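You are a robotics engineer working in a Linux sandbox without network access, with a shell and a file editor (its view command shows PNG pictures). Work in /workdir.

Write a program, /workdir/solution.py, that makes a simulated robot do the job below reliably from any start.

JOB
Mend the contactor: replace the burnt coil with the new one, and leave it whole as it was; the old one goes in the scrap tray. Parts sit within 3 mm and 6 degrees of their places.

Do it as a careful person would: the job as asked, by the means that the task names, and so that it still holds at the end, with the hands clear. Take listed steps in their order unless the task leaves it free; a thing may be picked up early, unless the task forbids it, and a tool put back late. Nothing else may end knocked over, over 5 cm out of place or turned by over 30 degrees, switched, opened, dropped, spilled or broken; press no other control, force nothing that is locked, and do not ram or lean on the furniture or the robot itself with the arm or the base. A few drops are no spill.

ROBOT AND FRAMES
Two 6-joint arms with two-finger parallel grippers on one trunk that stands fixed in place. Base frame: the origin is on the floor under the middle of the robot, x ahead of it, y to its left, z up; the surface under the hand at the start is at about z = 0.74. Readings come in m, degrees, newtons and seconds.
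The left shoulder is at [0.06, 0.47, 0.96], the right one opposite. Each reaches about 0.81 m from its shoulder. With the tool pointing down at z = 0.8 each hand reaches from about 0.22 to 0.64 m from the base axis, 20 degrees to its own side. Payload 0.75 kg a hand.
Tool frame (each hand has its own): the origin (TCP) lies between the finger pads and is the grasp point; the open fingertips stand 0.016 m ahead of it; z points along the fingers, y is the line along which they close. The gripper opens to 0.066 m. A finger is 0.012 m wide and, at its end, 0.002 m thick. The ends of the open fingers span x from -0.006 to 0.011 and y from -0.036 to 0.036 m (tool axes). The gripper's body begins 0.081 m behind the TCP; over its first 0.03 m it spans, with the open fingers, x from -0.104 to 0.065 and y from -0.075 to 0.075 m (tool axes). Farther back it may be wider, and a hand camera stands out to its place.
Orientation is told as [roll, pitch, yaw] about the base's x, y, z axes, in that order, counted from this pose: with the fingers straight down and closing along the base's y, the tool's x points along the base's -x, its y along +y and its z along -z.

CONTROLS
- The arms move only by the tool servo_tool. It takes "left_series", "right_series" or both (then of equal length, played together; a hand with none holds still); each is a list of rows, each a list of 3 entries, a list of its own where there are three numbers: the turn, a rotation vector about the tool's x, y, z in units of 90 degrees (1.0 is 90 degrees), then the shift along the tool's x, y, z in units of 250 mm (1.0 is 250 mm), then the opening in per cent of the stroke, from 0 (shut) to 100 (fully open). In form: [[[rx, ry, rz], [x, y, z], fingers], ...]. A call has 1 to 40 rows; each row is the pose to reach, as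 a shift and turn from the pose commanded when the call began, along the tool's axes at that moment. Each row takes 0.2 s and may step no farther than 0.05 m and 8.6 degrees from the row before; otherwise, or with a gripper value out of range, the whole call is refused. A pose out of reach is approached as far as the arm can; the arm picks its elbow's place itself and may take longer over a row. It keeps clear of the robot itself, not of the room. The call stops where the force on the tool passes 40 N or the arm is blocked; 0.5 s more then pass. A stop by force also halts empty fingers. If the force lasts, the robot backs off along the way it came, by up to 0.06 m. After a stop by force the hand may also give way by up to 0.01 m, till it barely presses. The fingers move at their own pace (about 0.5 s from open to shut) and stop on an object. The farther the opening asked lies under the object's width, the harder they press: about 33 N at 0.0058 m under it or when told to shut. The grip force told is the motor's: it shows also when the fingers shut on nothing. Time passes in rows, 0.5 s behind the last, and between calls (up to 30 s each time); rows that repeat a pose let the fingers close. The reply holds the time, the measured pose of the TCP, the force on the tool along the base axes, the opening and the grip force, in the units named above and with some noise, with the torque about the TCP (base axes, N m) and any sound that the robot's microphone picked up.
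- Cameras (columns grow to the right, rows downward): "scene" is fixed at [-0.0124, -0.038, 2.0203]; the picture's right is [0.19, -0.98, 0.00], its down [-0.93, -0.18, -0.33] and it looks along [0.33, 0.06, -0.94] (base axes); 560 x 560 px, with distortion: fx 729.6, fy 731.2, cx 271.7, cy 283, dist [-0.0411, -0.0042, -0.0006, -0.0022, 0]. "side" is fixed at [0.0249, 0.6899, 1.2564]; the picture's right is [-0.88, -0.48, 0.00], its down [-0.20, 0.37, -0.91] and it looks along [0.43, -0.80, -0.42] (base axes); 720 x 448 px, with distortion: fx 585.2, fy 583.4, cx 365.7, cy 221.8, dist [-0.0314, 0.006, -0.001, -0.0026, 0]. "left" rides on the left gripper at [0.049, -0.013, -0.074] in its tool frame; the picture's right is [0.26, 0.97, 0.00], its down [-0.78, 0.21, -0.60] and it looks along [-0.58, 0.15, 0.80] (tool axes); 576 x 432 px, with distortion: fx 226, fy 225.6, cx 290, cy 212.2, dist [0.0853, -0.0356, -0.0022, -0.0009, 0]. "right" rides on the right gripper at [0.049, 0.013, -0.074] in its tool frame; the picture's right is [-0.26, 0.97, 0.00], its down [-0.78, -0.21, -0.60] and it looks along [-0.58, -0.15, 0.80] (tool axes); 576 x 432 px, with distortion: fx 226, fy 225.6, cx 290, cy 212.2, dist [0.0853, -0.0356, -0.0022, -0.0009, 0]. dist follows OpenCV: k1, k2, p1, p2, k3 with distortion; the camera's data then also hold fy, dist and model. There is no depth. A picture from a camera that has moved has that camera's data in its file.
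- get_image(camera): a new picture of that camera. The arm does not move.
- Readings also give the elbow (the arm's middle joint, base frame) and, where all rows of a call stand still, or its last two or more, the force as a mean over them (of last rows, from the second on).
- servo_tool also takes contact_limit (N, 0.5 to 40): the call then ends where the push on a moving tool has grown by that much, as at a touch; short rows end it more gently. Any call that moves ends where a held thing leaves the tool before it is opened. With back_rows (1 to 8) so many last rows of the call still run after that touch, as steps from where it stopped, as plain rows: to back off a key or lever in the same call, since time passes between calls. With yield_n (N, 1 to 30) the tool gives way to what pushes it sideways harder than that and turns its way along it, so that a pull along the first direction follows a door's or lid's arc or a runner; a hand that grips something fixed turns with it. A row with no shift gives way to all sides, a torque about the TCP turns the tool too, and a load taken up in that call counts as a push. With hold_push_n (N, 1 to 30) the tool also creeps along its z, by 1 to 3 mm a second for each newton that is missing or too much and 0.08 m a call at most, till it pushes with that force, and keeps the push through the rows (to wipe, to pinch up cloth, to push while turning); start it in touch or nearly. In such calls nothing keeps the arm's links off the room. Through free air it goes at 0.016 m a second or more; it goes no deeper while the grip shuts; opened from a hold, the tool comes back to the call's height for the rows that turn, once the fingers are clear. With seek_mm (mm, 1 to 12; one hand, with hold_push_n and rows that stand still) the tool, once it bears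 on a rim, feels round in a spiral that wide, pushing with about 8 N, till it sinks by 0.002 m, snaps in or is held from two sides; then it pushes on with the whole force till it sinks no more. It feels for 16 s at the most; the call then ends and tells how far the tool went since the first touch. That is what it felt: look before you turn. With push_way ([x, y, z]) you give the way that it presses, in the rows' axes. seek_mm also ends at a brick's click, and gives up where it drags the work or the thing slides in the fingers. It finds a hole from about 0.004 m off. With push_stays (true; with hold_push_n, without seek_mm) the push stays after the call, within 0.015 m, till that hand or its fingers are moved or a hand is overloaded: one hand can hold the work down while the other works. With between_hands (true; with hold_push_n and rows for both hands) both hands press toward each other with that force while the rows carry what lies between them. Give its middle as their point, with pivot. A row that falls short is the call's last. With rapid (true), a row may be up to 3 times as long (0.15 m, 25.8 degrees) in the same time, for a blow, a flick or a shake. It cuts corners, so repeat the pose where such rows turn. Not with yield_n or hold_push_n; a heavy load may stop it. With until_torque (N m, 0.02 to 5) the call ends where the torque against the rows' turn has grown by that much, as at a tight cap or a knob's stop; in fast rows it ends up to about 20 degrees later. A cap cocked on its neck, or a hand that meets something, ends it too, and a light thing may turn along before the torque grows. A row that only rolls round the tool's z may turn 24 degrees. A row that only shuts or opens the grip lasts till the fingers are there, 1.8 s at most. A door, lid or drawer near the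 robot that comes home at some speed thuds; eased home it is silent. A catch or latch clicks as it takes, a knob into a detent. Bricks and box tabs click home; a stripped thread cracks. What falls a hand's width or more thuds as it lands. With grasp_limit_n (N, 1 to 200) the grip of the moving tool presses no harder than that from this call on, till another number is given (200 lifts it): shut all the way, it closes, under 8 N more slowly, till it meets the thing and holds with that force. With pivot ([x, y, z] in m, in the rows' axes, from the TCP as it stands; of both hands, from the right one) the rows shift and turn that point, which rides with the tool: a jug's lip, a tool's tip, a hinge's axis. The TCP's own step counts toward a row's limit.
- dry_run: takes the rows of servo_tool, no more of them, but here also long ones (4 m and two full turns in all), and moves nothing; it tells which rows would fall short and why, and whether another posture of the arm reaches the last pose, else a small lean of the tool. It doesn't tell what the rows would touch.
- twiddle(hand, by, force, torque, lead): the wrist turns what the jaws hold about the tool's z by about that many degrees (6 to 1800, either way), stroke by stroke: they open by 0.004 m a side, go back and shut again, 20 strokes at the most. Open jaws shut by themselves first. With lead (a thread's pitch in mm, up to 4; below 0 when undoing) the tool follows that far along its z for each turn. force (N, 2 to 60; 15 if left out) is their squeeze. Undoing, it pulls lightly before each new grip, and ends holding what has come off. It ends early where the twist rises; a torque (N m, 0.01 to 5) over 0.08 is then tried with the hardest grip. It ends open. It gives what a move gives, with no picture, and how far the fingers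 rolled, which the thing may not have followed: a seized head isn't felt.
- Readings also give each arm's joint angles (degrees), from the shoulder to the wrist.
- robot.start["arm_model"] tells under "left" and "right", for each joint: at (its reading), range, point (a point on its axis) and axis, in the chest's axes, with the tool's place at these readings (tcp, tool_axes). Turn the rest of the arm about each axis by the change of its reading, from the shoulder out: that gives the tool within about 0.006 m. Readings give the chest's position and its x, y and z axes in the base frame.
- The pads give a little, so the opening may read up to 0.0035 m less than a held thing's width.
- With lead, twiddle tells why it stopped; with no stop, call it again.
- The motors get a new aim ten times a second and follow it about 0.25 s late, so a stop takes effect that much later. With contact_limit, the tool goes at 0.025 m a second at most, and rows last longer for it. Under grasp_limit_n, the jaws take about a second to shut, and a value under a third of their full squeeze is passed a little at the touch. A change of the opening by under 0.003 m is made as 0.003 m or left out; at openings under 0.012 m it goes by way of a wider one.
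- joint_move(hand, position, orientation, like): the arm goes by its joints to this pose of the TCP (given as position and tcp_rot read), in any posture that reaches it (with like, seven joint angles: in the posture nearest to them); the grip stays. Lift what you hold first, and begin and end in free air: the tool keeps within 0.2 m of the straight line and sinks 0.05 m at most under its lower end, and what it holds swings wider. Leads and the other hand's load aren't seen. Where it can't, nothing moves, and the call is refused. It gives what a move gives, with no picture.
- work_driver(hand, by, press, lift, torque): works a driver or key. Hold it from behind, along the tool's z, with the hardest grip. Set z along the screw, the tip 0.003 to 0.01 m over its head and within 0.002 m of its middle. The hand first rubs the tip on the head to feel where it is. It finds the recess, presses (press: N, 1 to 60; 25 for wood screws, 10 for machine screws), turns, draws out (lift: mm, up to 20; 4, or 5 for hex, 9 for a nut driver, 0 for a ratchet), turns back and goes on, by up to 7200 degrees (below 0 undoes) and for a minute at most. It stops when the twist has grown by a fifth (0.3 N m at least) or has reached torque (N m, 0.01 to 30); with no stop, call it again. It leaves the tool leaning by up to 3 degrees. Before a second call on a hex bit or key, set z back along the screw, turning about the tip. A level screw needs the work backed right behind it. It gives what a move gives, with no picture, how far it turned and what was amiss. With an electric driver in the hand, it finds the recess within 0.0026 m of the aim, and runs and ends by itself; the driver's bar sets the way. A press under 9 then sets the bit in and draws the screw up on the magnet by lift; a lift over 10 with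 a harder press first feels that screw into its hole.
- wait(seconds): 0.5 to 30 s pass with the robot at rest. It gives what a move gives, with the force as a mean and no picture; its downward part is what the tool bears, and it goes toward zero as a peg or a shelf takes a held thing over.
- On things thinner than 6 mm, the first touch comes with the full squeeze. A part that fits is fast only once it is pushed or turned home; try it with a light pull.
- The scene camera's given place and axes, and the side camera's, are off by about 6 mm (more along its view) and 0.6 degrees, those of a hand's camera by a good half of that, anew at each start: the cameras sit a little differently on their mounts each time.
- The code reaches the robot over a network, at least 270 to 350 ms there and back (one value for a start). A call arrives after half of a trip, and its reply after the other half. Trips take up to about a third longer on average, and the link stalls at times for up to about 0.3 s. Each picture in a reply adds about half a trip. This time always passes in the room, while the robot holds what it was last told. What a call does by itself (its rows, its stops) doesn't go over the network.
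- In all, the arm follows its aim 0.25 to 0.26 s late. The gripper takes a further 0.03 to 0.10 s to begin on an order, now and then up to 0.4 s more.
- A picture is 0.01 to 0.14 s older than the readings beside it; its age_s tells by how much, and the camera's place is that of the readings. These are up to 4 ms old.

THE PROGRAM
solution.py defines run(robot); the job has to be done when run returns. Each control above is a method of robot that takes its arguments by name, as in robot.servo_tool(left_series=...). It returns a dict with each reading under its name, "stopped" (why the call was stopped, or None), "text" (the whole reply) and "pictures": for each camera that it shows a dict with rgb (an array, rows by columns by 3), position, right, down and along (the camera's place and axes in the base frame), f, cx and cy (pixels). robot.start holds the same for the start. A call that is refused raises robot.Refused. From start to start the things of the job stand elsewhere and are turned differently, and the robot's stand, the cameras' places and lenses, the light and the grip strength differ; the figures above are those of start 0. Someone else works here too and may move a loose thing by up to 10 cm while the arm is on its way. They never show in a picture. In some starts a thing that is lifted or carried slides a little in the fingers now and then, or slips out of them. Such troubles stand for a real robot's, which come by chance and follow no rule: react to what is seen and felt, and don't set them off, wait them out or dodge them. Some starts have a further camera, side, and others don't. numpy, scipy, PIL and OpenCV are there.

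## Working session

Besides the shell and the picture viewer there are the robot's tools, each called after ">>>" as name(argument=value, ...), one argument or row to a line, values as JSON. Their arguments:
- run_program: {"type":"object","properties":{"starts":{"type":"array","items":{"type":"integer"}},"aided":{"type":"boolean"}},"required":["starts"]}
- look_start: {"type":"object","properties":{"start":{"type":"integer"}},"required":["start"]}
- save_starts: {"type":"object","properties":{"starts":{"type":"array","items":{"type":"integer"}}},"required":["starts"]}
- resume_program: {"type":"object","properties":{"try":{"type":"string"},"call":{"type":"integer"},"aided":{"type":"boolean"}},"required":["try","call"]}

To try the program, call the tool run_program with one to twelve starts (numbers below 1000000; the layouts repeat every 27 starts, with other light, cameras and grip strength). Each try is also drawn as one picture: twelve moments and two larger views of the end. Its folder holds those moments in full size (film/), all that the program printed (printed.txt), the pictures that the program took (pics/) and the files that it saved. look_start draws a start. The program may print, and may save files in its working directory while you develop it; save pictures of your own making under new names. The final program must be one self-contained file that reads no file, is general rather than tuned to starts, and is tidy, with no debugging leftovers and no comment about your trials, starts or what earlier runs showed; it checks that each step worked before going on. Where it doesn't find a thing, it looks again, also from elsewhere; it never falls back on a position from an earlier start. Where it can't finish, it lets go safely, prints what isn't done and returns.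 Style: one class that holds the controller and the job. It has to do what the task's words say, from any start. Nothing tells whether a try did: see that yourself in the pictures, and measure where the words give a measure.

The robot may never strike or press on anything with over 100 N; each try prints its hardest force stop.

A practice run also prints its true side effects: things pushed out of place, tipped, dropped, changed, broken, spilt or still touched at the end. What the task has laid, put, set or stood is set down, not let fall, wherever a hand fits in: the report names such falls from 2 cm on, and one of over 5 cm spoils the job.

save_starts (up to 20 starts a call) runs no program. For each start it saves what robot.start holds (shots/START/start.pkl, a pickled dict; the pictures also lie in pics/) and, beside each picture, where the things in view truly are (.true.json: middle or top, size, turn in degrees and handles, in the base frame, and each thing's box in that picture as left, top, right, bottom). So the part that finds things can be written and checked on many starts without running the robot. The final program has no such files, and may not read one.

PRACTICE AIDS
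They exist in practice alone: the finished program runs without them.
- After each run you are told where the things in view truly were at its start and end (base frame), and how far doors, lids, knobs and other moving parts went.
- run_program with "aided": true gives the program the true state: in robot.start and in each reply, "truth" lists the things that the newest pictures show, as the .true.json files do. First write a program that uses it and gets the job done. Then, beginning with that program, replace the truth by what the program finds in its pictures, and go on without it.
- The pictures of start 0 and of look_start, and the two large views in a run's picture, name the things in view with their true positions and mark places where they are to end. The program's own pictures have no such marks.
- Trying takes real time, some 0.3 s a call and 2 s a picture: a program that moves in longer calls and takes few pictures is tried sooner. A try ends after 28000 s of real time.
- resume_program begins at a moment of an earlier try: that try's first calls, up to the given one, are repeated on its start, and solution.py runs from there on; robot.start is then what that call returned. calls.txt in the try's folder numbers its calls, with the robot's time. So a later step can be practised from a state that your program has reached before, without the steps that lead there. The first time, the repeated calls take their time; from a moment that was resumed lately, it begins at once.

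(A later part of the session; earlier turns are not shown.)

```bash
cd /workdir; cat src/b_vision.py
```

```text
# ---------------------------------------------------------------- seeing

def disc(radius):
    return cv2.getStructuringElement(cv2.MORPH_ELLIPSE, (2 * radius + 1,) * 2)


def view_of(picture, camera=None):
    """A picture made ready for fitting; camera is its pose, if known better than it is given."""
    if camera is None:
        axes = np.column_stack([picture[key] for key in ("right", "down", "along")])
        camera = pose(Rotation.from_matrix(axes).as_rotvec(), picture["position"])
    rgb = np.asarray(picture["rgb"], np.float32)[..., :3]
    soft = cv2.GaussianBlur(rgb, (0, 0), 1.0) + 4
    greenness = np.log(soft[..., 1] ** 2 / (soft[..., 0] * soft[..., 2]))
    green = (greenness > 0.3) & (soft[..., 1] > np.maximum(soft[..., 0], 70))
    if green.mean() > 0.02:
        rgb = rgb * (np.array(COLOURS["mat"]) / np.median(rgb[green], 0)).astype(np.float32)
    tone = np.sqrt(rgb + 8)
    view = SimpleNamespace(camera=camera, tone=tone, free=np.ones(rgb.shape[:2], np.uint8),
                           focal=np.array([picture["f"], picture.get("fy", picture["f"])]),
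                           centre=np.array([picture["cx"], picture["cy"]]),
                           dist=np.array(picture.get("dist", np.zeros(5)), float))
    for key, blur in (("sharp", 0.7), ("blunt", 1.3)):
        smooth = cv2.GaussianBlur(tone, (0, 0), blur)
        slopes = [cv2.Sobel(smooth, -1, i, 1 - i, scale=1 / 8) for i in (1, 0)]
        steep = norm(np.dstack(slopes)) + 1e-6
        broad = cv2.morphologyEx(steep, cv2.MORPH_OPEN, disc(round(3 * blur + 0.5)))  # soft shadows
        setattr(view, key, [slope * (1 - broad / steep)[..., None] for slope in slopes])
    return view


def project(view, points):
    """The pixels at which the view shows these points."""
    local = (points - view.camera[:3, 3]) @ view.camera[:3, :3]
    x, y = np.moveaxis(local[..., :2] / np.maximum(local[..., 2:], MM), -1, 0)
    k1, k2, p1, p2, k3 = view.dist
    r = np.minimum(x * x + y * y, 3.0)
    scale = 1 + r * (k1 + r * (k2 + r * k3))
    bent = np.stack([x * scale + 2 * p1 * x * y + p2 * (r + 2 * x * x),
                     y * scale + 2 * p2 * x * y + p1 * (r + 2 * y * y)], -1)
    return np.clip(bent * view.focal + view.centre, -5000, 5000)


def ground_point(view, pixel, height):
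    """The point at this height that the view shows at the pixel."""
    lens = np.array([[view.focal[0], 0, view.centre[0]], [0, view.focal[1], view.centre[1]], UP])
    flat = cv2.undistortPoints(np.array([[pixel]], float), lens, view.dist).ravel()
    ray = view.camera[:3, :3] @ np.append(flat, 1)
    return view.camera[:3, 3] + ray * (height - view.camera[2, 3]) / ray[2]


def sample(image, pixels):
    """The picture's values at a 2-D array of pixel positions; zero outside it."""
    return cv2.remap(image, pixels.astype(np.float32), None, cv2.INTER_LINEAR)


def in_sight(view, pixels):
    inside = ((pixels > 3) & (pixels < np.array(view.free.shape[::-1]) - 4)).all(-1)
    column, row = np.moveaxis((pixels * inside[..., None]).round().astype(int), -1, 0)
    return inside & (view.free[row, column] > 0)


def fill_hull(image, pixels, value):
    hull = cv2.convexHull(pixels.round().astype(np.int32))
    cv2.fillConvexPoly(image, hull, value)


def trace(eye, rays, things):
    """How far along each ray (1 is its length) the first thing lies, and that thing's tone."""
    depth, tone = np.full(len(rays), np.inf), np.tile(TONES["mat"], (len(rays), 1))
    for name, at in things.items():
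        shape = BODIES[name]
        to_middle = middle_of(name, at) - eye
        near = np.flatnonzero(norm(np.cross(rays, to_middle)) < 1.05 * norm(shape.half) * norm(rays))
        start, ways = (eye - at[:3, 3]) @ at[:3, :3], (rays[near] @ at[:3, :3])[:, None] + 1e-12
        a, b = (shape.low - start) / ways, (shape.high - start) / ways
        enter, leave = np.minimum(a, b).max(2), np.maximum(a, b).min(2)
        enter[(enter > leave) | (enter < 0)] = np.inf
        first = np.flatnonzero(enter.min(1) < depth[near])
        hit = first, enter[first].argmin(1)
        flank = np.abs(at[2, np.minimum(a[hit], b[hit]).argmax(1)]) < 0.7
        depth[near[first]], tone[near[first]] = enter[hit], shape.tones[hit[1], flank.astype(int)]
    return depth, tone


def edges_at(view, points, ways, before, after):
    """Edge points in the picture, with the changes of tone that may show across each."""
    pixels = project(view, points)
    along = project(view, points + ways * MM) - pixels
    normals = along[:, ::-1] * [-1, 1] / (norm(along)[:, None] + 1e-9)
    crease = norm(after - before) < 1.5
    step = np.where(crease[:, None], 1, after - before)
    hue = step - step.mean(1, keepdims=True)  # holds under any shade or glare
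    metals = [(tone == TONES[metal]).all(1) for tone in (before, after) for metal in ("iron", "copper")]
    shiny = crease | np.any(metals, 0)
    steps = np.stack([step, np.where(norm(hue)[:, None] > 0.8, hue, step)]
                     + [np.where(shiny[:, None], grey, step) for grey in (-1, 1)], 2)
    return SimpleNamespace(points=points, pixels=pixels, normals=normals, crease=crease, ways=ways,
                           steps=(steps / np.linalg.norm(steps, axis=1, keepdims=True)).astype(np.float32),
                           weights=np.minimum(norm(along), 2) * np.where(crease, 0.35, 1))


def outline(view, moving, fixed):
    """The edges of the moving things that the view should show."""
    things, eye = {**fixed, **moving}, view.camera[:3, 3]
    points = np.vstack([apply(at, BODIES[name].points) for name, at in moving.items()])
    ways = np.vstack([BODIES[name].ways @ at[:3, :3].T for name, at in moving.items()])
    seen = np.flatnonzero(in_sight(view, project(view, points)))
    rays = points[seen] - eye
    clear = (1 - trace(eye, rays, things)[0]) * norm(rays) < 0.5 * MM
    seen, rays = seen[clear], rays[clear]
    across = np.cross(rays, ways[seen])
    across *= (norm(rays) / (norm(across) + 1e-9) / view.focal[0])[:, None]
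    beside = rays + np.multiply.outer([-1.6, -0.3, 0.3, 1.6], across)
    tones = trace(eye, beside.reshape(-1, 3), things)[1].reshape(4, -1, 3)
    plain = (norm(tones[3] - tones[0]) < 1.5) == (norm(tones[2] - tones[1]) < 1.5)
    return edges_at(view, points[seen[plain]], ways[seen[plain]], tones[0, plain], tones[3, plain])


def response(slopes, edges, pixels, pick=slice(None)):
    """How strongly the picture shows each edge (rows) at each of several pixels (columns)."""
    across = sum(sample(slope, pixels) * edges.normals[pick, None, i, None].astype(np.float32)
                 for i, slope in enumerate(slopes))
    return (across @ edges.steps[pick]).max(2)


def spread(at, turns, shifts):
    """Twists that tell how unsure a pose is, by the errors about and along its axes."""
    spins = at[:3, :3].T * np.array(turns)[:, None] * DEG
    slides = at[:3, :3].T * np.array(shifts)[:, None] * MM
    return np.block([[spins, np.cross(at[:3, 3], spins)], [np.zeros((3, 3)), slides]])


def twisted(twist, point):
    """The correction of a pose that a small twist stands for, exact at the point."""
    return shift(np.cross(twist[..., :3], point) + twist[..., 3:]) @ about(point, twist[..., :3])


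def flow(view, points, twists):
    """Pixel motion of the points (n x 2 x k) for one unit of each twist."""
    speeds = np.cross(twists[:, None, :3], points) + twists[:, None, 3:]
    return np.moveaxis(project(view, points + 0.01 * speeds) - project(view, points), 0, -1) * 100


def scan(view, edges, twists, tries):
    """Rough matches of the edges within their spread, as (evidence, amount of each twist)."""
    total = np.cumsum(edges.weights)
    pick = np.searchsorted(total, np.linspace(0, total[-1], 162)[1:-1])
    points = edges.points[pick]
    motion = flow(view, points, twists)
    drift = motion.mean(0)
    to_shift = np.linalg.pinv(drift)
    reach = np.clip(2.5 * norm(drift), 3, 50)
    axes = [np.arange(-np.ceil(r / 2), np.ceil(r / 2) + 1) * 2 for r in reach]
    shifts = np.stack(np.meshgrid(*axes), -1).reshape(-1, 2)
    slid = np.swapaxes(motion @ to_shift @ shifts.T, 1, 2)
    draws = np.random.default_rng(0).normal(size=(tries, len(twists)))
    draws[0] = 0
    matches = []
    for amounts in draws - draws @ drift.T @ to_shift.T:
        pixels = project(view, apply(twisted(amounts @ twists, points.mean(0)), points))
        shown = np.clip(response(view.blunt, edges, pixels[:, None] + slid, pick) / 0.5, 0, 1).mean(0)
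        moves = amounts + shifts @ to_shift.T
        evidence = shown - 0.25 - 0.005 * (moves ** 2).sum(1)
        matches.append((evidence.max() * total[-1], moves[evidence.argmax()]))
    return matches


def refine(view, edges_for, twists, amounts, point):
    """Pull the edges onto the picture's; edges_for gives them for a correction of the pose."""
    for radius in (5, 3, 2, 1.5):
        edges = edges_for(twisted(amounts @ twists, point))
        if len(edges.points) < 12:
            return None
        offsets = np.arange(-radius - 0.5, radius + 0.6, 0.25)
        shown = response(view.sharp, edges,
                         edges.pixels[:, None] + offsets[:, None] * edges.normals[:, None])
        shown, offsets, before, after = shown[:, 1:-1], offsets[1:-1], shown[:, :-2], shown[:, 2:]
        peaks = (shown >= before) & (shown > after)
        appeal = peaks * np.sqrt(np.clip(shown, 0, 1)) * np.exp(-(offsets / radius) ** 2)
        best = np.arange(len(shown)), appeal.argmax(1)
        gaps = offsets[best[1]]
        strength = np.clip((shown[best] - 0.08) / 0.3, 0, 1) * (appeal[best] > 0)
        motion = np.einsum("ni,nik->nk", edges.normals, flow(view, edges.points, twists))
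        change = np.zeros(len(twists))
        for _ in range(8):
            trust = edges.weights * strength / (1 + ((gaps - motion @ change) * 4 / radius) ** 2)
            change = np.linalg.solve((motion.T * trust) @ motion + 3 * np.eye(len(twists)),
                                     (motion.T * trust) @ gaps - 3 * amounts)
        amounts = amounts + change
    matched = strength * np.clip(2.5 - 2 * np.abs(gaps - motion @ change), 0, 1)
    score = np.average(matched, weights=edges.weights)
    return SimpleNamespace(correction=twisted(amounts @ twists, point), score=score,
                           size=edges.weights.sum(), surprise=norm(amounts),
                           evidence=(score - 0.4) * edges.weights.sum() - amounts @ amounts)


def best_match(view, models, twists, tries):
    """The best fit among several models, each a function that gives edges for a correction."""
    rough = []
    for index, edges_for in enumerate(models):
        edges = edges_for(np.eye(4))
        if len(edges.points) >= 12:
            rough += [(evidence, index, amounts, edges.points.mean(0))
                      for evidence, amounts in scan(view, edges, twists, tries)]
    fits = []
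    for _, index, amounts, point in sorted(rough, key=lambda match: -match[0])[:3 + len(rough) // 12]:
        found = refine(view, models[index], twists, amounts, point)
        if found:
            found.index = index
            fits.append(found)
    return max(fits, key=lambda found: found.evidence, default=None)


def fit(view, guesses, fixed, twists, tries):
    """Fit things to the view. Each guess holds the poses of things that move as one."""
    def moved(guess, correction):
        return {name: correction @ at for name, at in guess.items()}

    models = [lambda correction, guess=guess: outline(view, moved(guess, correction), fixed)
              for guess in guesses]
    found = best_match(view, models, twists, tries)
    if found:
        found.poses = moved(guesses[found.index], found.correction)
    return found


def best_of(fits, handicaps, least):
    """The fit that scores highest after its handicap; None if its own score is under the least."""
    merits = [found.score - handicap if found else 0 for found, handicap in zip(fits, handicaps)]
    found = fits[np.argmax(merits)]
    return found if found and found.score > least else None


def yellowness(tones):
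    return (tones[..., :2].mean(-1) - tones[..., 2]) / tones.mean(-1)


def likeliest(view, guesses, others):
    """Of guesses that differ only in their brass marks, the one that shows them; in doubt the first."""
    eye, votes = view.camera[:3, 3], 4.0 * (np.arange(len(guesses)) == 0)
    for index, guess in enumerate(guesses):
        for name, at in guess.items():
            marks = apply(at, BODIES[name].marks)
            pixels = project(view, marks)
            seen = in_sight(view, pixels) & (trace(eye, marks - eye, {**others, **guess})[0] > 0.997)
            column, row = pixels[seen].round().astype(int).T
            limit = (yellowness(TONES["brass"]) + yellowness(BODIES[name].tones[0, 0])) / 2
            votes[index] += np.where(yellowness(view.tone[row, column]) > limit, 0.7, -0.3).sum()
    return guesses[votes.argmax()]


def colour_map(view):
    """The name of the nearest known colour at each pixel, whatever its shading."""
    tone = cv2.GaussianBlur(view.tone, (0, 0), 0.7)
    misses = []
    for known in TONES.values():
        shade = tone @ known / (known @ known)
        misses.append(norm(tone - shade[..., None] * known) + 4 * np.maximum(np.abs(shade - 1) - 0.1, 0))
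    return np.array(list(TONES))[np.argmin(misses, 0)]


def silhouette(view, things, margin):
    """The pixels that the things cover, and those within the margin of them."""
    mask = np.zeros(view.free.shape, np.uint8)
    for name, at in things.items():
        for box in corners(BODIES[name].low, BODIES[name].high):
            fill_hull(mask, project(view, apply(at, box)), 1)
    return cv2.dilate(mask, np.ones((2 * margin + 1,) * 2, np.uint8)) > 0


def wears_its_colours(view, colours, name, things):
    """Whether the view shows enough of a thing's colours where it was fitted."""
    shown = colours[silhouette(view, things, 0) & (view.free > 0)]
    return np.isin(shown, BODIES[name].colours).sum() > 0.25 * len(shown)


def sightings(view, colours, name, others, count):
    """Places on the table where the view shows the thing's colours in the midst of bare table."""
    shape = BODIES[name]
    like = np.isin(colours, shape.colours) & ~silhouette(view, others, 1) & (view.free > 0)
    distance = norm(ground_point(view, view.centre, TABLE) - view.camera[:3, 3])
    size = np.sqrt(shape.half[0] * shape.half[1]) * view.focal[0] / distance
    inner, outer = (cv2.GaussianBlur(like.astype(np.float32), (0, 0), k * size) for k in (0.6, 1.6))
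    bare = np.isin(colours, ("mat", "shade")) + 0.3 * (colours == "beige")
    around = cv2.GaussianBlur(bare.astype(np.float32), (0, 0), 1.6 * size)
    appeal = (inner - outer) * around
    places = []
    for _ in range(count):
        _, top, _, pixel = cv2.minMaxLoc(appeal)
        if top < 0.01:
            break
        places.append(ground_point(view, pixel, TABLE + 1.5 * shape.half[2]) * [1, 1, 0] + TABLE * UP)
        cv2.circle(appeal, pixel, int(1.5 * size), 0, -1)
    return places
```

```bash
cd /workdir; cat src/c_hand.py
```

```text
# ---------------------------------------------------------------- the hand (tool axes) and the arm

STROKE = 66 * MM
FINGERTIP = np.array([2.5, 0, 18]) * MM
# Lines of the outline of the finger at +y, as its camera sees it, counted from its gripping face.
FINGER_LINES = np.array([[(14.7, 18.6, -19.4), (6.9, 3.0, 18.3)], [(7.3, 0.2, 18.3), (-2.3, 0.1, 18.3)],
                         [(-2.3, 0.1, 18.3), (-25.4, 6.4, -49.4)]]) * MM
FINGER_BLADE = np.array([(7.3, 0, 18.3), (7, 3, 18.3), (-2.3, 0, 18.3), (-28, 7, -58), (21, 31, -50),
                         (18, 5, -40), (-26, 8, -72), (16, 8, -68), (16, 35, -62)]) * MM
FINGER_KNUCKLE = np.array([(x, y, z) for x, z in ((14, -24), (24, -41), (28.5, -49), (27, -56), (10, -60))
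                           for y in (4, 36)]) * MM
JOINT_SIGNS = dict(left=(-1, 1, 1, -1, 1, -1), right=(1, 1, 1, 1, 1, 1))
JOINT_ZEROS = (0, -78.69, -11.31, 0, 0, 0)
# How far each joint may stand from its reading, and the contactor from where it was first seen.
PLAY = np.append(np.array([1.0, 0.25, 0.35, 2.4, 1.75, 1.85]) * DEG, np.array([8, 8, 4]) * MM)


def both_fingers(points, opening):
    points = points + [0, opening / 2, 0]
    return points * [1, -1, 1], points


def finger_edges(view, opening, correction):
    """The fingers' outline as their camera should see it, dark against the mat."""
    counts = (24, 8, 36)
    line = np.vstack([np.linspace(a, b, n + 2)[1:-1] for (a, b), n in zip(FINGER_LINES, counts)])
    ways = np.repeat(FINGER_LINES[:, 1] - FINGER_LINES[:, 0], counts, 0)
    ways = np.vstack([ways * [-1, 1, -1], ways]) / np.tile(norm(ways), 2)[:, None]
    points = apply(correction, np.vstack(both_fingers(line, opening)))
    tones = [np.tile(TONES[side], (len(ways), 1)) for side in ("dark", "mat")]
    return edges_at(view, points, ways @ correction[:3, :3].T, *tones)


def hand_points(opening, flare=0.4):
    """Points on the fingers, the gripper's body and the camera, to be kept off other things."""
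    finger = [(x, y, 18 - back) for back in (0, 6, 12, 20, 30, 42, 56, 72)
              for x in (-4 - 0.34 * back, 2.5, 9 + 0.2 * back + 8 * (back > 50))
              for y in (0, 3 + flare * back)]
    palm = [(x, y, z) for x in (-104, -70, -35, 0, 35, 65) for y in (-75, -38, 0, 38, 75)
            for z in ((-81, -111, -141) if x in (-104, 65) else (-81,))]
    camera = [(x, y, z) for x, z in ((42, -62), (66, -72)) for y in (-28, 0, 28)]
    points = np.vstack([*both_fingers(np.array(finger), 0), palm, camera]) * MM
    travel = np.outer(np.repeat([-0.5, 0.5, 0], [len(finger), len(finger), len(palm + camera)]), [0, 1, 0])
    return points + np.multiply.outer(opening, travel)


def joints_for(arm, tool):
    """Azimuth, shoulder pitch, elbow bend, forearm roll, wrist pitch and tool roll for a pose."""
    upper, fore, hand = arm.lengths
    wrist = tool[..., :3, 3] - hand * tool[..., :3, 2] - arm.shoulder
    azimuth = np.arctan2(wrist[..., 1], wrist[..., 0])
    bend = np.arccos(np.clip((norm(wrist) ** 2 - upper ** 2 - fore ** 2) / (2 * upper * fore), -1, 1))
    pitch = (-np.arctan2(wrist[..., 2], norm(wrist[..., :2]))
             - np.arctan2(fore * np.sin(bend), upper + fore * np.cos(bend)))
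    rest = turn("y", -pitch - bend) @ turn("z", -azimuth) @ tool @ turn("y", -np.pi / 2)
    return np.stack([azimuth, pitch, bend, np.arctan2(rest[..., 1, 0], -rest[..., 2, 0]),
                     np.arccos(np.clip(rest[..., 0, 0], -1, 1)),
                     np.arctan2(rest[..., 0, 1], rest[..., 0, 2])], -1)


def tool_for(arm, joints):
    """The tool's pose, as the motors tell it, at these joint angles."""
    upper, fore, hand = (shift([length, 0, 0]) for length in arm.lengths)
    q = np.moveaxis(joints, -1, 0)
    return (shift(arm.shoulder) @ turn("z", q[0]) @ turn("y", q[1]) @ upper @ turn("y", q[2]) @ fore
            @ turn("x", q[3]) @ turn("y", q[4]) @ hand @ turn("x", q[5]) @ turn("y", np.pi / 2))


def rates(arm, joints, point=(0, 0, 0)):
    """How the tool turns, and how a point of it moves (rows), with each joint (columns)."""
    tools = tool_for(arm, joints + 1e-4 * np.eye(7, 6, -1)) @ shift(point)
    return np.hstack([rotvec_of(tools[1:] @ inverse(tools[0])), (tools[1:] - tools[0])[:, :3, 3]]).T / 1e-4


def joints_read(arm, reading):
    """The joint angles of a reading, made finer by the tool's position."""
    told = (np.delete(reading[arm.side + "_joint angles"], 2) * JOINT_SIGNS[arm.side] + JOINT_ZEROS) * DEG
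    gap = reading[arm.side + "_position"] - tool_for(arm, told)[:3, 3]
    return told + np.linalg.pinv(rates(arm, told)[3:]) @ gap


def joint_biases(arm):
    """How far the joints stand from their readings, by the tool's poses as the contactor told them."""
    effects, gaps, noise = [np.diag(1 / PLAY)], [np.zeros(len(PLAY))], np.repeat([0.3 * DEG, MM], 3)
    for angles, true in arm.bearings:
        read = tool_for(arm, angles)
        effects.append(np.hstack([rates(arm, angles), np.eye(6, 3, -3)]) / noise[:, None])
        gaps.append(np.append(rotvec_of(true @ inverse(read)), (true - read)[:3, 3]) / noise)
    return (np.linalg.pinv(np.vstack(effects)) @ np.hstack(gaps))[:6]


def line_between(start, end, stride):
    """Poses in a straight line after start, up to end."""
    twist, way = rotvec_of(end @ inverse(start)), end[:3, 3] - start[:3, 3]
    count = int(max(norm(way) / stride, norm(twist) / (4 * DEG))) + 1
    part = np.arange(1, count + 1)[:, None] / count
    return shift(part * way) @ about(start[:3, 3], part * twist) @ start


# ---------------------------------------------------------------- the table, as a map of heights

CELL = 2 * MM
MAP_ORIGIN, MAP_SHAPE = np.array([0.0, -0.7]), (700, 500)
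MAP_POINTS = np.dstack([*np.meshgrid(*(MAP_ORIGIN[i] + CELL * np.arange(MAP_SHAPE[1 - i]) for i in (0, 1))),
                        np.full(MAP_SHAPE, TABLE)])


def look_up(grid, points):
    cells = ((points[..., :2] - MAP_ORIGIN) / CELL).round().astype(int)
    return grid[np.clip(cells[..., 1], 0, MAP_SHAPE[0] - 1), np.clip(cells[..., 0], 0, MAP_SHAPE[1] - 1)]


def widened(grid, margin):
    return cv2.dilate(grid, disc(round(margin / CELL)))


def distance_from(mask):
    return cv2.distanceTransform((~mask).astype(np.uint8), cv2.DIST_L2, 5) * CELL


def on_map(view, mask):
    """A mask of the view's pixels, laid on the table."""
    return sample(mask.astype(np.uint8), project(view, MAP_POINTS))


def mat_in(view, things):
    """Where the view shows the mat, or one of these things that stand on it."""
    green = np.isin(colour_map(view), ("mat", "shade")) | silhouette(view, things, 4)
    return cv2.morphologyEx(on_map(view, green), cv2.MORPH_CLOSE, np.ones((7, 7)))


def hidden_heights(bare, eye, nearest):
    """How high things may stand where the eye sees no bare table.

    A wide thing may rise steeply behind its front edge, but not where the table shows past it.
    """
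    ahead = MAP_POINTS[..., 0]
    front = np.maximum.accumulate(bare * np.maximum(ahead, nearest), 1)
    depth = cv2.dilate(cv2.erode((ahead - front) * (front > 0), np.ones((31, 1))), np.ones((71, 1)))
    rise = np.minimum(1.5 * depth, 0.3)
    rays = MAP_POINTS + 0.85 * rise[..., None] * UP - eye
    rise[look_up(bare, eye + rays * (TABLE - eye[2]) / rays[..., 2:])] = 0
    return rise


def heights_of(name, at):
    """A map of the table with only this thing on it."""
    grid = np.full(MAP_SHAPE, TABLE, np.float32)
    for box in sorted(apply(at, corners(BODIES[name].low, BODIES[name].high)), key=lambda b: b[:, 2].max()):
        fill_hull(grid, (box[:, :2] - MAP_ORIGIN) / CELL, float(box[:, 2].max()))
    return grid


def clearance(ground, tools, points):
    """How high above the ground the lowest of the points stays, for each pose of the tool."""
    placed = apply(tools, points)
    return (placed[..., 2] - look_up(ground, placed)).min(-1)


def rests_of(name):
    """Poses at the origin on each face (rows; upright first, then on either end) at many yaws."""
    tips = pose(np.array([(0, 0, 0), (1, 0, 0), (-1, 0, 0), (0, 1, 0), (0, -1, 0), (2, 0, 0)]) * np.pi / 2)
    tips = tips @ shift(-BODIES[name].middle)
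    tips = raised(tips, -apply(tips, hull_of(name))[..., 2].min(1))
    return turn("z", np.arange(0, 360, 15) * DEG) @ tips[:, None]


def perches_of(name, centre, scatter, ground, dice):
    """Random poses in which a part may lie round a pose, each tilted till it sits lowest."""
    shape, perches = BODIES[name], []
    tilts = pose(np.mgrid[-40:41:8, -40:41:8, :1].reshape(3, -1).T * DEG)
    for x, y, yaw, roll in dice.normal(size=(400, 4)) * scatter * (MM, MM, DEG, DEG):
        lying = turn("z", yaw) @ turn("y", round(roll * 2 / np.pi) * np.pi / 2) @ shift(-shape.middle)
        poses = centre @ shift([x, y, 0]) @ tilts @ lying
        gaps = clearance(ground, poses, shape.points[::3])
        perches.append(raised(poses[gaps.argmax()], -gaps.max()))
    return perches


def grasps_of(name, to_insert):
    """Tool poses in a part's frame: closing along any axis that fits, from all round that axis."""
    shape, grasps = BODIES[name], []
    for closing in (turn("z", np.pi / 2), np.eye(4), turn("x", np.pi / 2)):
        if 2 * shape.half @ np.abs(closing[:3, 1]) < STROKE - 8 * MM:
            tools = closing @ np.concatenate([turn("x", side) @ turn("y", np.arange(0, 360, 5) * DEG)
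                                              for side in (0, np.pi)])
            pinch = shape.middle if abs(closing[2, 1]) > 0.5 else shape.pinch * UP
            if name == "cover" and to_insert:  # held near one end, so that the camera sees past it
                tools = tools[tools[:, 2, 0] < 0.05]
                pinch = pinch + np.outer(np.sign(tools[:, 1, 0]), [0, 22 * MM, 0])
            grasps.append(shift(pinch) @ tools @ shift(-FINGERTIP))
    return np.concatenate(grasps)


def width_in(name, grasp):
    """How far apart the fingers stand when they hold a part in this grasp."""
    return 2 * np.abs(grasp[..., :3, 1]).round() @ BODIES[name].half


def way_out(at, grasp):
    """The steepest way along the faces by which a part is grasped, for each unit of height."""
    normal = at[:3, :3] @ grasp[:3, 1].round()
    return (UP - normal * normal[2]) / (1 - normal[2] ** 2)


def squared(name, grip):
    """A part's pose in the hand once the shut fingers have turned it flat and centred it."""
    grip = about(FINGERTIP, np.cross(grip[:3, :3] @ grip[1, :3].round(), [0, 1, 0])) @ grip
    return shift([0, -middle_of(name, grip)[1], 0]) @ grip


def nearest_like(name, at, other):
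    """Of the poses in which a thing looks the same as in this one, that nearest to the other."""
    count = BODIES[name].symmetry
    likes = at @ turn("z", np.arange(count) * 2 * np.pi / count)
    return likes[angle_between(other, likes).argmin()]


def misfit(name, at, goal):
    """Distance and angle between two poses of a part, like turns left aside."""
    distance = norm(middle_of(name, at) - middle_of(name, goal))
    return distance, angle_between(at, nearest_like(name, goal, at))
```

```bash
cd /workdir; sed -n 1,330p src/d_job.py
```

```text
# ---------------------------------------------------------------- the job

STEPS = (("cover", "aside"), ("carrier", "aside"), ("armature", "aside"), ("burnt coil", "tray"),
         ("new coil", "seat"), ("armature", "seat"), ("carrier", "seat"), ("cover", "seat"))
FAIR_FIT, GOOD_FIT, SURE_FIT, FINE_FIT = 0.35, 0.45, 0.55, 0.75  # shares of a thing's edges seen
LEAST_SIZE = 130  # pixels of edge without which a thing sought from close by is not believed
SLACK = 11 * MM  # by which the fingers open wider than a part where there is little room
TOUCH = 13  # an upward force, in newtons, that the joints' friction does not explain
PATIENCE = 900  # seconds after which a step is not tried again
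TRUNK_REACH, TRUNK_HEIGHT = 0.195, 0.11  # the hands keep off the robot by so much, ahead and above
SWEEP = [np.array([x, y, TABLE]) for y in (0.1, 0.25, -0.05, 0.4, -0.2) for x in (0.33, 0.48)]
# A part at the end of the reach may be taken with the hand canted toward either finger.
CANTS = about(FINGERTIP, np.outer([0, -16, 16], [DEG, 0, 0])) @ shift(np.outer([0, -3, -3], MM * UP))
# A motor leads its joint by the friction, and by a sag that grows with the lever of the hand's
# weight (first row turning down, second row up). A joint at rest sticks, then slips by a least step.
FRICTION = np.array([0.13, 0.35, 0.39, 0.16, 0.22, 0.17]) * DEG
SAG = np.array([[0, 4.0, 0.8, 2.2, 3.6, 0], [0, 0.95, 0.8, 2.2, 3.6, 0]]) * DEG
SLIP = np.array([0.14, 0.2, 0.45, 0.2, 0.28, 0.25]) * DEG
JOINT_SETS = np.array(list(np.ndindex((2,) * 6)))[1:]
# Errors of the tool that count alike: about x, y, z and along x, y, z.
LEEWAY = np.array([0.9 * DEG, 0.9 * DEG, 0.6 * DEG, 0.5 * MM, 0.5 * MM, 1.8 * MM])


class Mender:
    """Drives both arms through the job. A step that goes wrong raises an error and is redone."""

    def __init__(self, robot):
        self.robot, self.reading = robot, robot.start
        self.arms = [self.new_arm(side) for side in ("left", "right")]
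        self.things = {}  # the poses of the things that are not in a hand
        self.lost = {}  # where things were that went astray and have not been picked up since
        self.latched, self.mishaps = True, 0  # mishaps counts those not yet cleared up
        self.mat = np.ones(MAP_SHAPE, bool)
        self.backdrop = np.full(MAP_SHAPE, TABLE + 0.1, np.float32)

    def new_arm(self, side):
        """An arm's measures and state.

        aim holds the motors' angles and trim what has been learnt about their leads. bias corrects
        the joints' readings, and skew and offset what is left of the tool's error. A fix is a pair
        of joint angles and the tool's pose as seen at them; bearings are the fixes by the contactor.
        mount is the camera's pose, and grip that of the held part, in the tool's axes.
        """
        start = self.robot.start
        model = start["arm_model"][side]
        chain = np.array([model["point"][1], model["point"][3], model["point"][5], model["tcp"]])
        arm = SimpleNamespace(
            side=side, lengths=norm(np.diff(chain, axis=0)),
            shoulder=start["chest position"] + chain[0] @ np.array(start["chest axes"]),
            trim=np.zeros((2, 6)), bias=np.zeros(6), skew=np.eye(4), offset=np.zeros(3),
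            fixed_at=None, fixes=[], bearings=[], mount=None, mount_score=-1.0,
            parked=False, opening=STROKE, holds=None, grip=None)
        arm.angles = joints_read(arm, start)
        arm.aim = self.resting_aim(arm)
        return arm

    # ------------------------------------------------------------ moving

    def width(self, arm):
        return self.reading[arm.side + "_grip_width"]

    def push(self, arm):
        """The upward force on the tool."""
        return self.reading[arm.side + "_wrist_force"][2]

    def tool(self, arm, angles=None):
        """The tool's true pose: that of the joints, corrected by what the camera last saw."""
        read = tool_for(arm, (arm.angles if angles is None else angles) + arm.bias)
        true = arm.skew @ read
        true[..., :3, 3] = read[..., :3, 3] + arm.offset
        return true

    def held(self, arm):
        """The pose of the held part."""
        return self.tool(arm) @ arm.grip

    def joints(self, arm, tools):
        """The joint angles at which the tool truly has these poses."""
        read = inverse(arm.skew) @ tools
        read[..., :3, 3] = tools[..., :3, 3] - arm.offset
        return joints_for(arm, read) - arm.bias

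    def swung(self, arm, tool, rise):
        """The pose to which the shoulder alone brings the tool when it lifts it by that much."""
        angles = self.joints(arm, tool)
        return self.tool(arm, angles + np.eye(6)[1] * rise / rates(arm, angles)[5, 1])

    def leads(self, arm, angles):
        """By how much each motor has to lead its joint to turn it down (first row) or up."""
        return np.outer([-1, 1], FRICTION) + SAG * rates(arm, angles)[5] + arm.trim

    def resting_aim(self, arm):
        return arm.angles + self.leads(arm, arm.angles).mean(0)

    def reckon_aim(self, arm):
        """After a mishap, take the motors' aim to be one at which free joints would rest as they do."""
        arm.aim = arm.angles + np.clip(arm.aim - arm.angles, *self.leads(arm, arm.angles))

    def command(self, arm, aims):
        """Send the motors through these joint angles, in rows that servo_tool accepts."""
        path = [arm.aim]
        for aim in aims:
            a, b = tool_for(arm, np.array([path[-1], aim]))
            rows = int(max(norm(b[:3, 3] - a[:3, 3]) / 0.04, angle_between(a, b) / (7 * DEG))) + 1
            path += list(np.linspace(path[-1], aim, rows + 1)[1:])
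        for first in range(1, len(path), 40):
            aims = np.array(path[first:first + 40])
            rows = [[(rotvec_of(step) / (np.pi / 2)).tolist(), (step[:3, 3] / 0.25).tolist(),
                     float(100 * arm.opening / STROKE)]
                    for step in inverse(tool_for(arm, arm.aim)) @ tool_for(arm, aims)]
            self.reading = self.robot.servo_tool(**{arm.side + "_series": rows})
            arm.angles, arm.aim, arm.parked = joints_read(arm, self.reading), aims[-1], False
            self.check_move(arm)

    def check_move(self, arm):
        """Listen for the cover's latch, and raise an error if the move stopped or lost its load."""
        self.latched |= "snap" in self.reading.get("heard", "")
        trouble = self.reading["stopped"]
        if trouble:
            arm.trim[:] = 0
            arm.aim = self.resting_aim(arm)
        elif "out of reach" in self.reading["text"]:
            trouble = "a pose is out of reach"
            self.reckon_aim(arm)
        if arm.holds and self.width(arm) < width_in(arm.holds, inverse(arm.grip)) - 8 * MM:
            name, arm.holds = arm.holds, None
            self.things[name] = self.held(arm)
            self.lose(name, "left the fingers")
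        if trouble:
            raise RuntimeError(trouble)

    def follow(self, arm, path, free=True):
        """Move through joint angles with each motor leading, and learn from where the joints stop."""
        there, since, way, aims = arm.angles, arm.angles, np.zeros(6), [arm.aim]
        for angles in path:
            turning = np.sign(angles - there) * (np.abs(angles - there) > SLIP / 3)
            since = np.where(turning * (turning != way), there, since)
            way, there = np.where(turning, turning, way), np.where(turning, angles, there)
            down, up = self.leads(arm, angles)
            aims.append(np.where(turning, angles + np.where(turning > 0, up, down), aims[-1]))
        self.command(arm, aims[1:])
        asked, short = np.abs(there - since), there - arm.angles
        telling = (asked > 0.9 * SLIP) & (free | (short * way < 0.4 * asked))
        sides = np.array([way < 0, way > 0]) | (asked > 5 * DEG)
        arm.trim += 0.45 * np.clip(short, -DEG, DEG) * telling * sides
        drift = arm.trim.mean(0) - np.clip(arm.trim.mean(0), -0.6 * DEG, 0.6 * DEG)
        arm.aim, arm.trim = arm.aim - drift, np.clip(arm.trim - drift, -1.2 * DEG, 1.2 * DEG)

    def glide(self, arm, goal, stride=10 * MM, free=True):
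        """Move the tool in a straight line; free tells that nothing should be in its way."""
        self.follow(arm, self.joints(arm, line_between(self.tool(arm), goal, stride)), free)

    def errors(self, arm, goal):
        """What each joint does at the fingertips or the held part, and what is wanted, in leeways."""
        point = arm.grip[:3, 3] if arm.holds else FINGERTIP
        effects = rates(arm, arm.angles, point) / LEEWAY[:, None]
        return effects, effects @ (self.joints(arm, goal) - arm.angles)

    def nudge(self, arm, goal, free=True):
        """Make a short move with only those joints that are worth unsticking."""
        effects, wanted = self.errors(arm, goal)
        steps = np.linalg.pinv(effects * JOINT_SETS[:, None]) @ wanted
        steps = JOINT_SETS * np.sign(steps) * np.maximum(np.abs(steps), SLIP)
        reversing = steps * (arm.aim - self.resting_aim(arm)) < 0
        scatter = JOINT_SETS * SLIP * norm(effects.T) * np.where(reversing, 0.7, 0.5)
        best = np.argmin(np.hypot(norm(steps @ effects.T - wanted), norm(scatter)))
        self.follow(arm, [arm.angles + steps[best]], free)

    def settle(self, arm, goal, leeways, tries=5):
        """Bring the tool within so many leeways of the goal; True if something bears it up."""
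        if np.abs(self.errors(arm, goal)[1]).max() > 8:
            self.glide(arm, goal)
        for _ in range(tries):
            if self.push(arm) < TOUCH and np.abs(self.errors(arm, goal)[1]).max() > leeways:
                self.nudge(arm, goal)
        return self.push(arm) > TOUCH

    def descend(self, arm, goal, stride, way=UP):
        """Go down to the goal in short steps; True if something bears the tool up."""
        height = self.tool(arm)[2, 3] - goal[2, 3]
        for level in np.linspace(height, 0, int(max(height, 0) / stride) + 2)[1:]:
            self.nudge(arm, raised(goal, level, way), free=False)
            before, height = height, self.tool(arm)[2, 3] - goal[2, 3]
            push, stalled = self.push(arm), before - height < 0.4 * stride
            if push > TOUCH or stalled and height - level > (4 if push > 10.5 else 6) * MM:
                return True
        return False

    def relax(self, arm):
        """Stop pressing: aim each joint where it stands."""
        self.command(arm, [self.resting_aim(arm)])

    def set_fingers(self, arm, opening):
        arm.opening = min(opening, STROKE)
        self.command(arm, [arm.aim] * 2)

    def ground(self, margin, without=None):
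        """Heights of everything on the table, each thing widened by the margin."""
        heights = [heights_of(name, at) for name, at in self.things.items() if name != without]
        return widened(np.max(heights + [self.backdrop], 0), margin)

    def adopt_fix(self, arm, angles, true):
        """Correct the tool's pose so that it is the true one at these joint angles."""
        read, arm.fixed_at = tool_for(arm, angles + arm.bias), angles
        arm.skew, arm.offset = pose(rotvec_of(true @ inverse(read))), (true - read)[:3, 3]

    def recall_fix(self, arm, goal):
        """Correct the tool's pose as the camera did in the posture most like the goal's."""
        if arm.fixes:
            there, last = self.joints(arm, goal), (arm.fixed_at, self.tool(arm, arm.fixed_at))
            self.adopt_fix(arm, *min(arm.fixes + [last], key=lambda fix: np.abs(fix[0] - there).sum()))

    def travel(self, arm, goal):
        """Go to the goal, or as low over it as is safe, rising no more than the ground demands."""
        self.recall_fix(arm, goal)
        start, points = self.tool(arm), hand_points(self.width(arm))
        margin = 18 * MM if arm.fixed_at is not None else 35 * MM
        if arm.holds:
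            points, margin = np.vstack([points, apply(arm.grip, BODIES[arm.holds].points[::3])]), 14 * MM
        first, last = self.joints(arm, np.array([start, goal]))
        count = int(max(norm((goal - start)[:3, 3]) / 0.025, np.abs(last - first).max() / (6 * DEG)))
        part = np.linspace(0, 1, count + 2)[:, None]
        tools = self.tool(arm, first + part * (last - first))
        lift = margin - clearance(self.ground(14 * MM), tools, points)
        apart = 0.025 * np.maximum(np.abs(part - part.T) * (count + 1) - 1.5, 0)
        dip = min(count, 6) * 2.5 * MM  # in fast moves the joints trail unevenly
        heights = (tools[:, 2, 3] + lift + dip - 0.7 * apart).max(1)  # ramps lead up to each obstacle
        heights = np.minimum(np.maximum.accumulate(heights), np.maximum.accumulate(heights[::-1])[::-1])
        tools = raised(tools, np.maximum(heights - tools[:, 2, 3], 0))
        self.follow(arm, self.joints(arm, np.concatenate([
            line_between(start, tools[0], 12 * MM), tools[1:],
            line_between(tools[-1], raised(goal, max(lift[-1], 0)), 15 * MM)])))

    def park(self, arm):
        if not arm.parked:
            self.travel(arm, shift([*arm.shoulder[:2] + [0.27, 0], TABLE + 0.24]) @ turn("y", np.pi))
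            arm.parked = True

    def make_way(self, arm):
        """Park the other arm."""
        self.park(self.arms[arm is self.arms[0]])

    # ------------------------------------------------------------ looking

    def picture(self, camera):
        return self.robot.get_image(camera=camera)["pictures"][camera]

    def calibrate(self, arm, picture):
        """Find where the camera sits on the hand from the outline of the open fingers."""
        view = view_of(picture)
        view.camera = inverse(tool_for(arm, arm.angles)) @ view.camera
        found = best_match(view, [lambda change: finger_edges(view, self.width(arm), change)],
                           spread(view.camera, (0.3, 0.3, 0.3), (2, 2, 4.5)), 24)
        if found and found.score > arm.mount_score:
            arm.mount, arm.mount_score = inverse(found.correction) @ view.camera, found.score

    def hand_view(self, arm):
        """A new view from the hand's camera, with the fingers masked out."""
        picture = self.picture(arm.side)
        if arm.mount_score < 0.95 and self.width(arm) > 60 * MM:
            self.calibrate(arm, picture)
        tool = self.tool(arm)
        view = view_of(picture, tool @ arm.mount)
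        for shape in (FINGER_BLADE, FINGER_KNUCKLE):
            for finger in both_fingers(shape, self.width(arm)):
                fill_hull(view.free, project(view, apply(tool, finger)), 0)
        view.free = cv2.erode(view.free, np.ones((7, 7), np.uint8))
        return view

    def scene_view(self):
        self.withdraw()
        return view_of(self.picture("scene"))

    def doubt(self, arm):
        """How unsure the tool's pose is; that grows with the way gone since the camera fixed it."""
        tilt, place = 3.0, 11.0
        if arm.fixed_at is not None:
            gone = np.abs(arm.angles - arm.fixed_at).sum() / DEG
            tilt, place = min(0.5 + 0.025 * gone, 2.5), min(1.2 + 0.07 * gone, 7.0)
        return spread(shift(self.tool(arm)[:3, 3]), [tilt] * 3, [place, place, min(place, 6)])

    def others(self, *names):
        """The poses of all things but these, with what the hands hold."""
        held = {arm.holds: self.held(arm) for arm in self.arms if arm.holds}
        return {name: at for name, at in {**self.things, **held}.items() if name not in names}

    def lose(self, name, reason):
        """Give up a thing's pose, so that it will be looked for again."""
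        self.lost[name] = self.things.pop(name)
        raise RuntimeError(f"the {name} {reason}")

    def refix(self, arm, view, correction, bearing=False):
        """Correct the tool's pose, and with it the view's; a bearing also tells the joints' biases."""
        fix, view.camera = (arm.angles, correction @ self.tool(arm)), correction @ view.camera
        if bearing:
            arm.bearings.append(fix)
            arm.bias = joint_biases(arm)
        if not arm.holds:
            arm.fixes.append(fix)
        self.adopt_fix(arm, *fix)

    def see_base(self, arm, view, without=None):
        """Fix the tool's pose by the contactor, which stands still."""
        whole = {name: at for name, at in self.things.items()
                 if name == "base" or name != without and self.is_seated(name)}
        for scale, tries in ((1, 24), (2, 60)):
            found = fit(view, [whole], self.others(*whole), self.doubt(arm) * scale, tries)
            if found and found.score > GOOD_FIT and found.size > LEAST_SIZE:
                self.refix(arm, view, inverse(found.correction), bearing=found.score > SURE_FIT)
                return
        raise RuntimeError("the contactor is not where it was expected")

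    def see_label(self, view):
        """Check by its label and the old coil's terminals which way round the contactor stands."""
        whole = self.others("tray", "new coil")
        ways = [{name: at @ turn("z", angle) for name, at in whole.items()} for angle in (0, np.pi)]
        self.things.update(likeliest(view, ways, self.others(*whole)))

    def see_terminals(self, view, name):
        """Check by its terminals which way round and up the new coil is."""
        if name == "new coil":
            ways = [{name: at} for at in self.things[name] @ COIL_LIKES]
            self.things.update(likeliest(view, ways, self.others(name)))

    def see_loose(self, arm, view, name):
        """Look for a thing that lies on the table near its known place, and level the tool by it."""
        at, doubt = self.things[name], self.doubt(arm)
        if name == "armature":  # too slim to tell the tool's tilt or height
            doubt = doubt * np.array([0.05, 0.05, 1, 1.3, 1.3, 0.5])[:, None]
        twists = np.vstack([doubt, spread(shift(middle_of(name, at)), (0.1, 0.1, 4), (4, 4, 0.1))])
```

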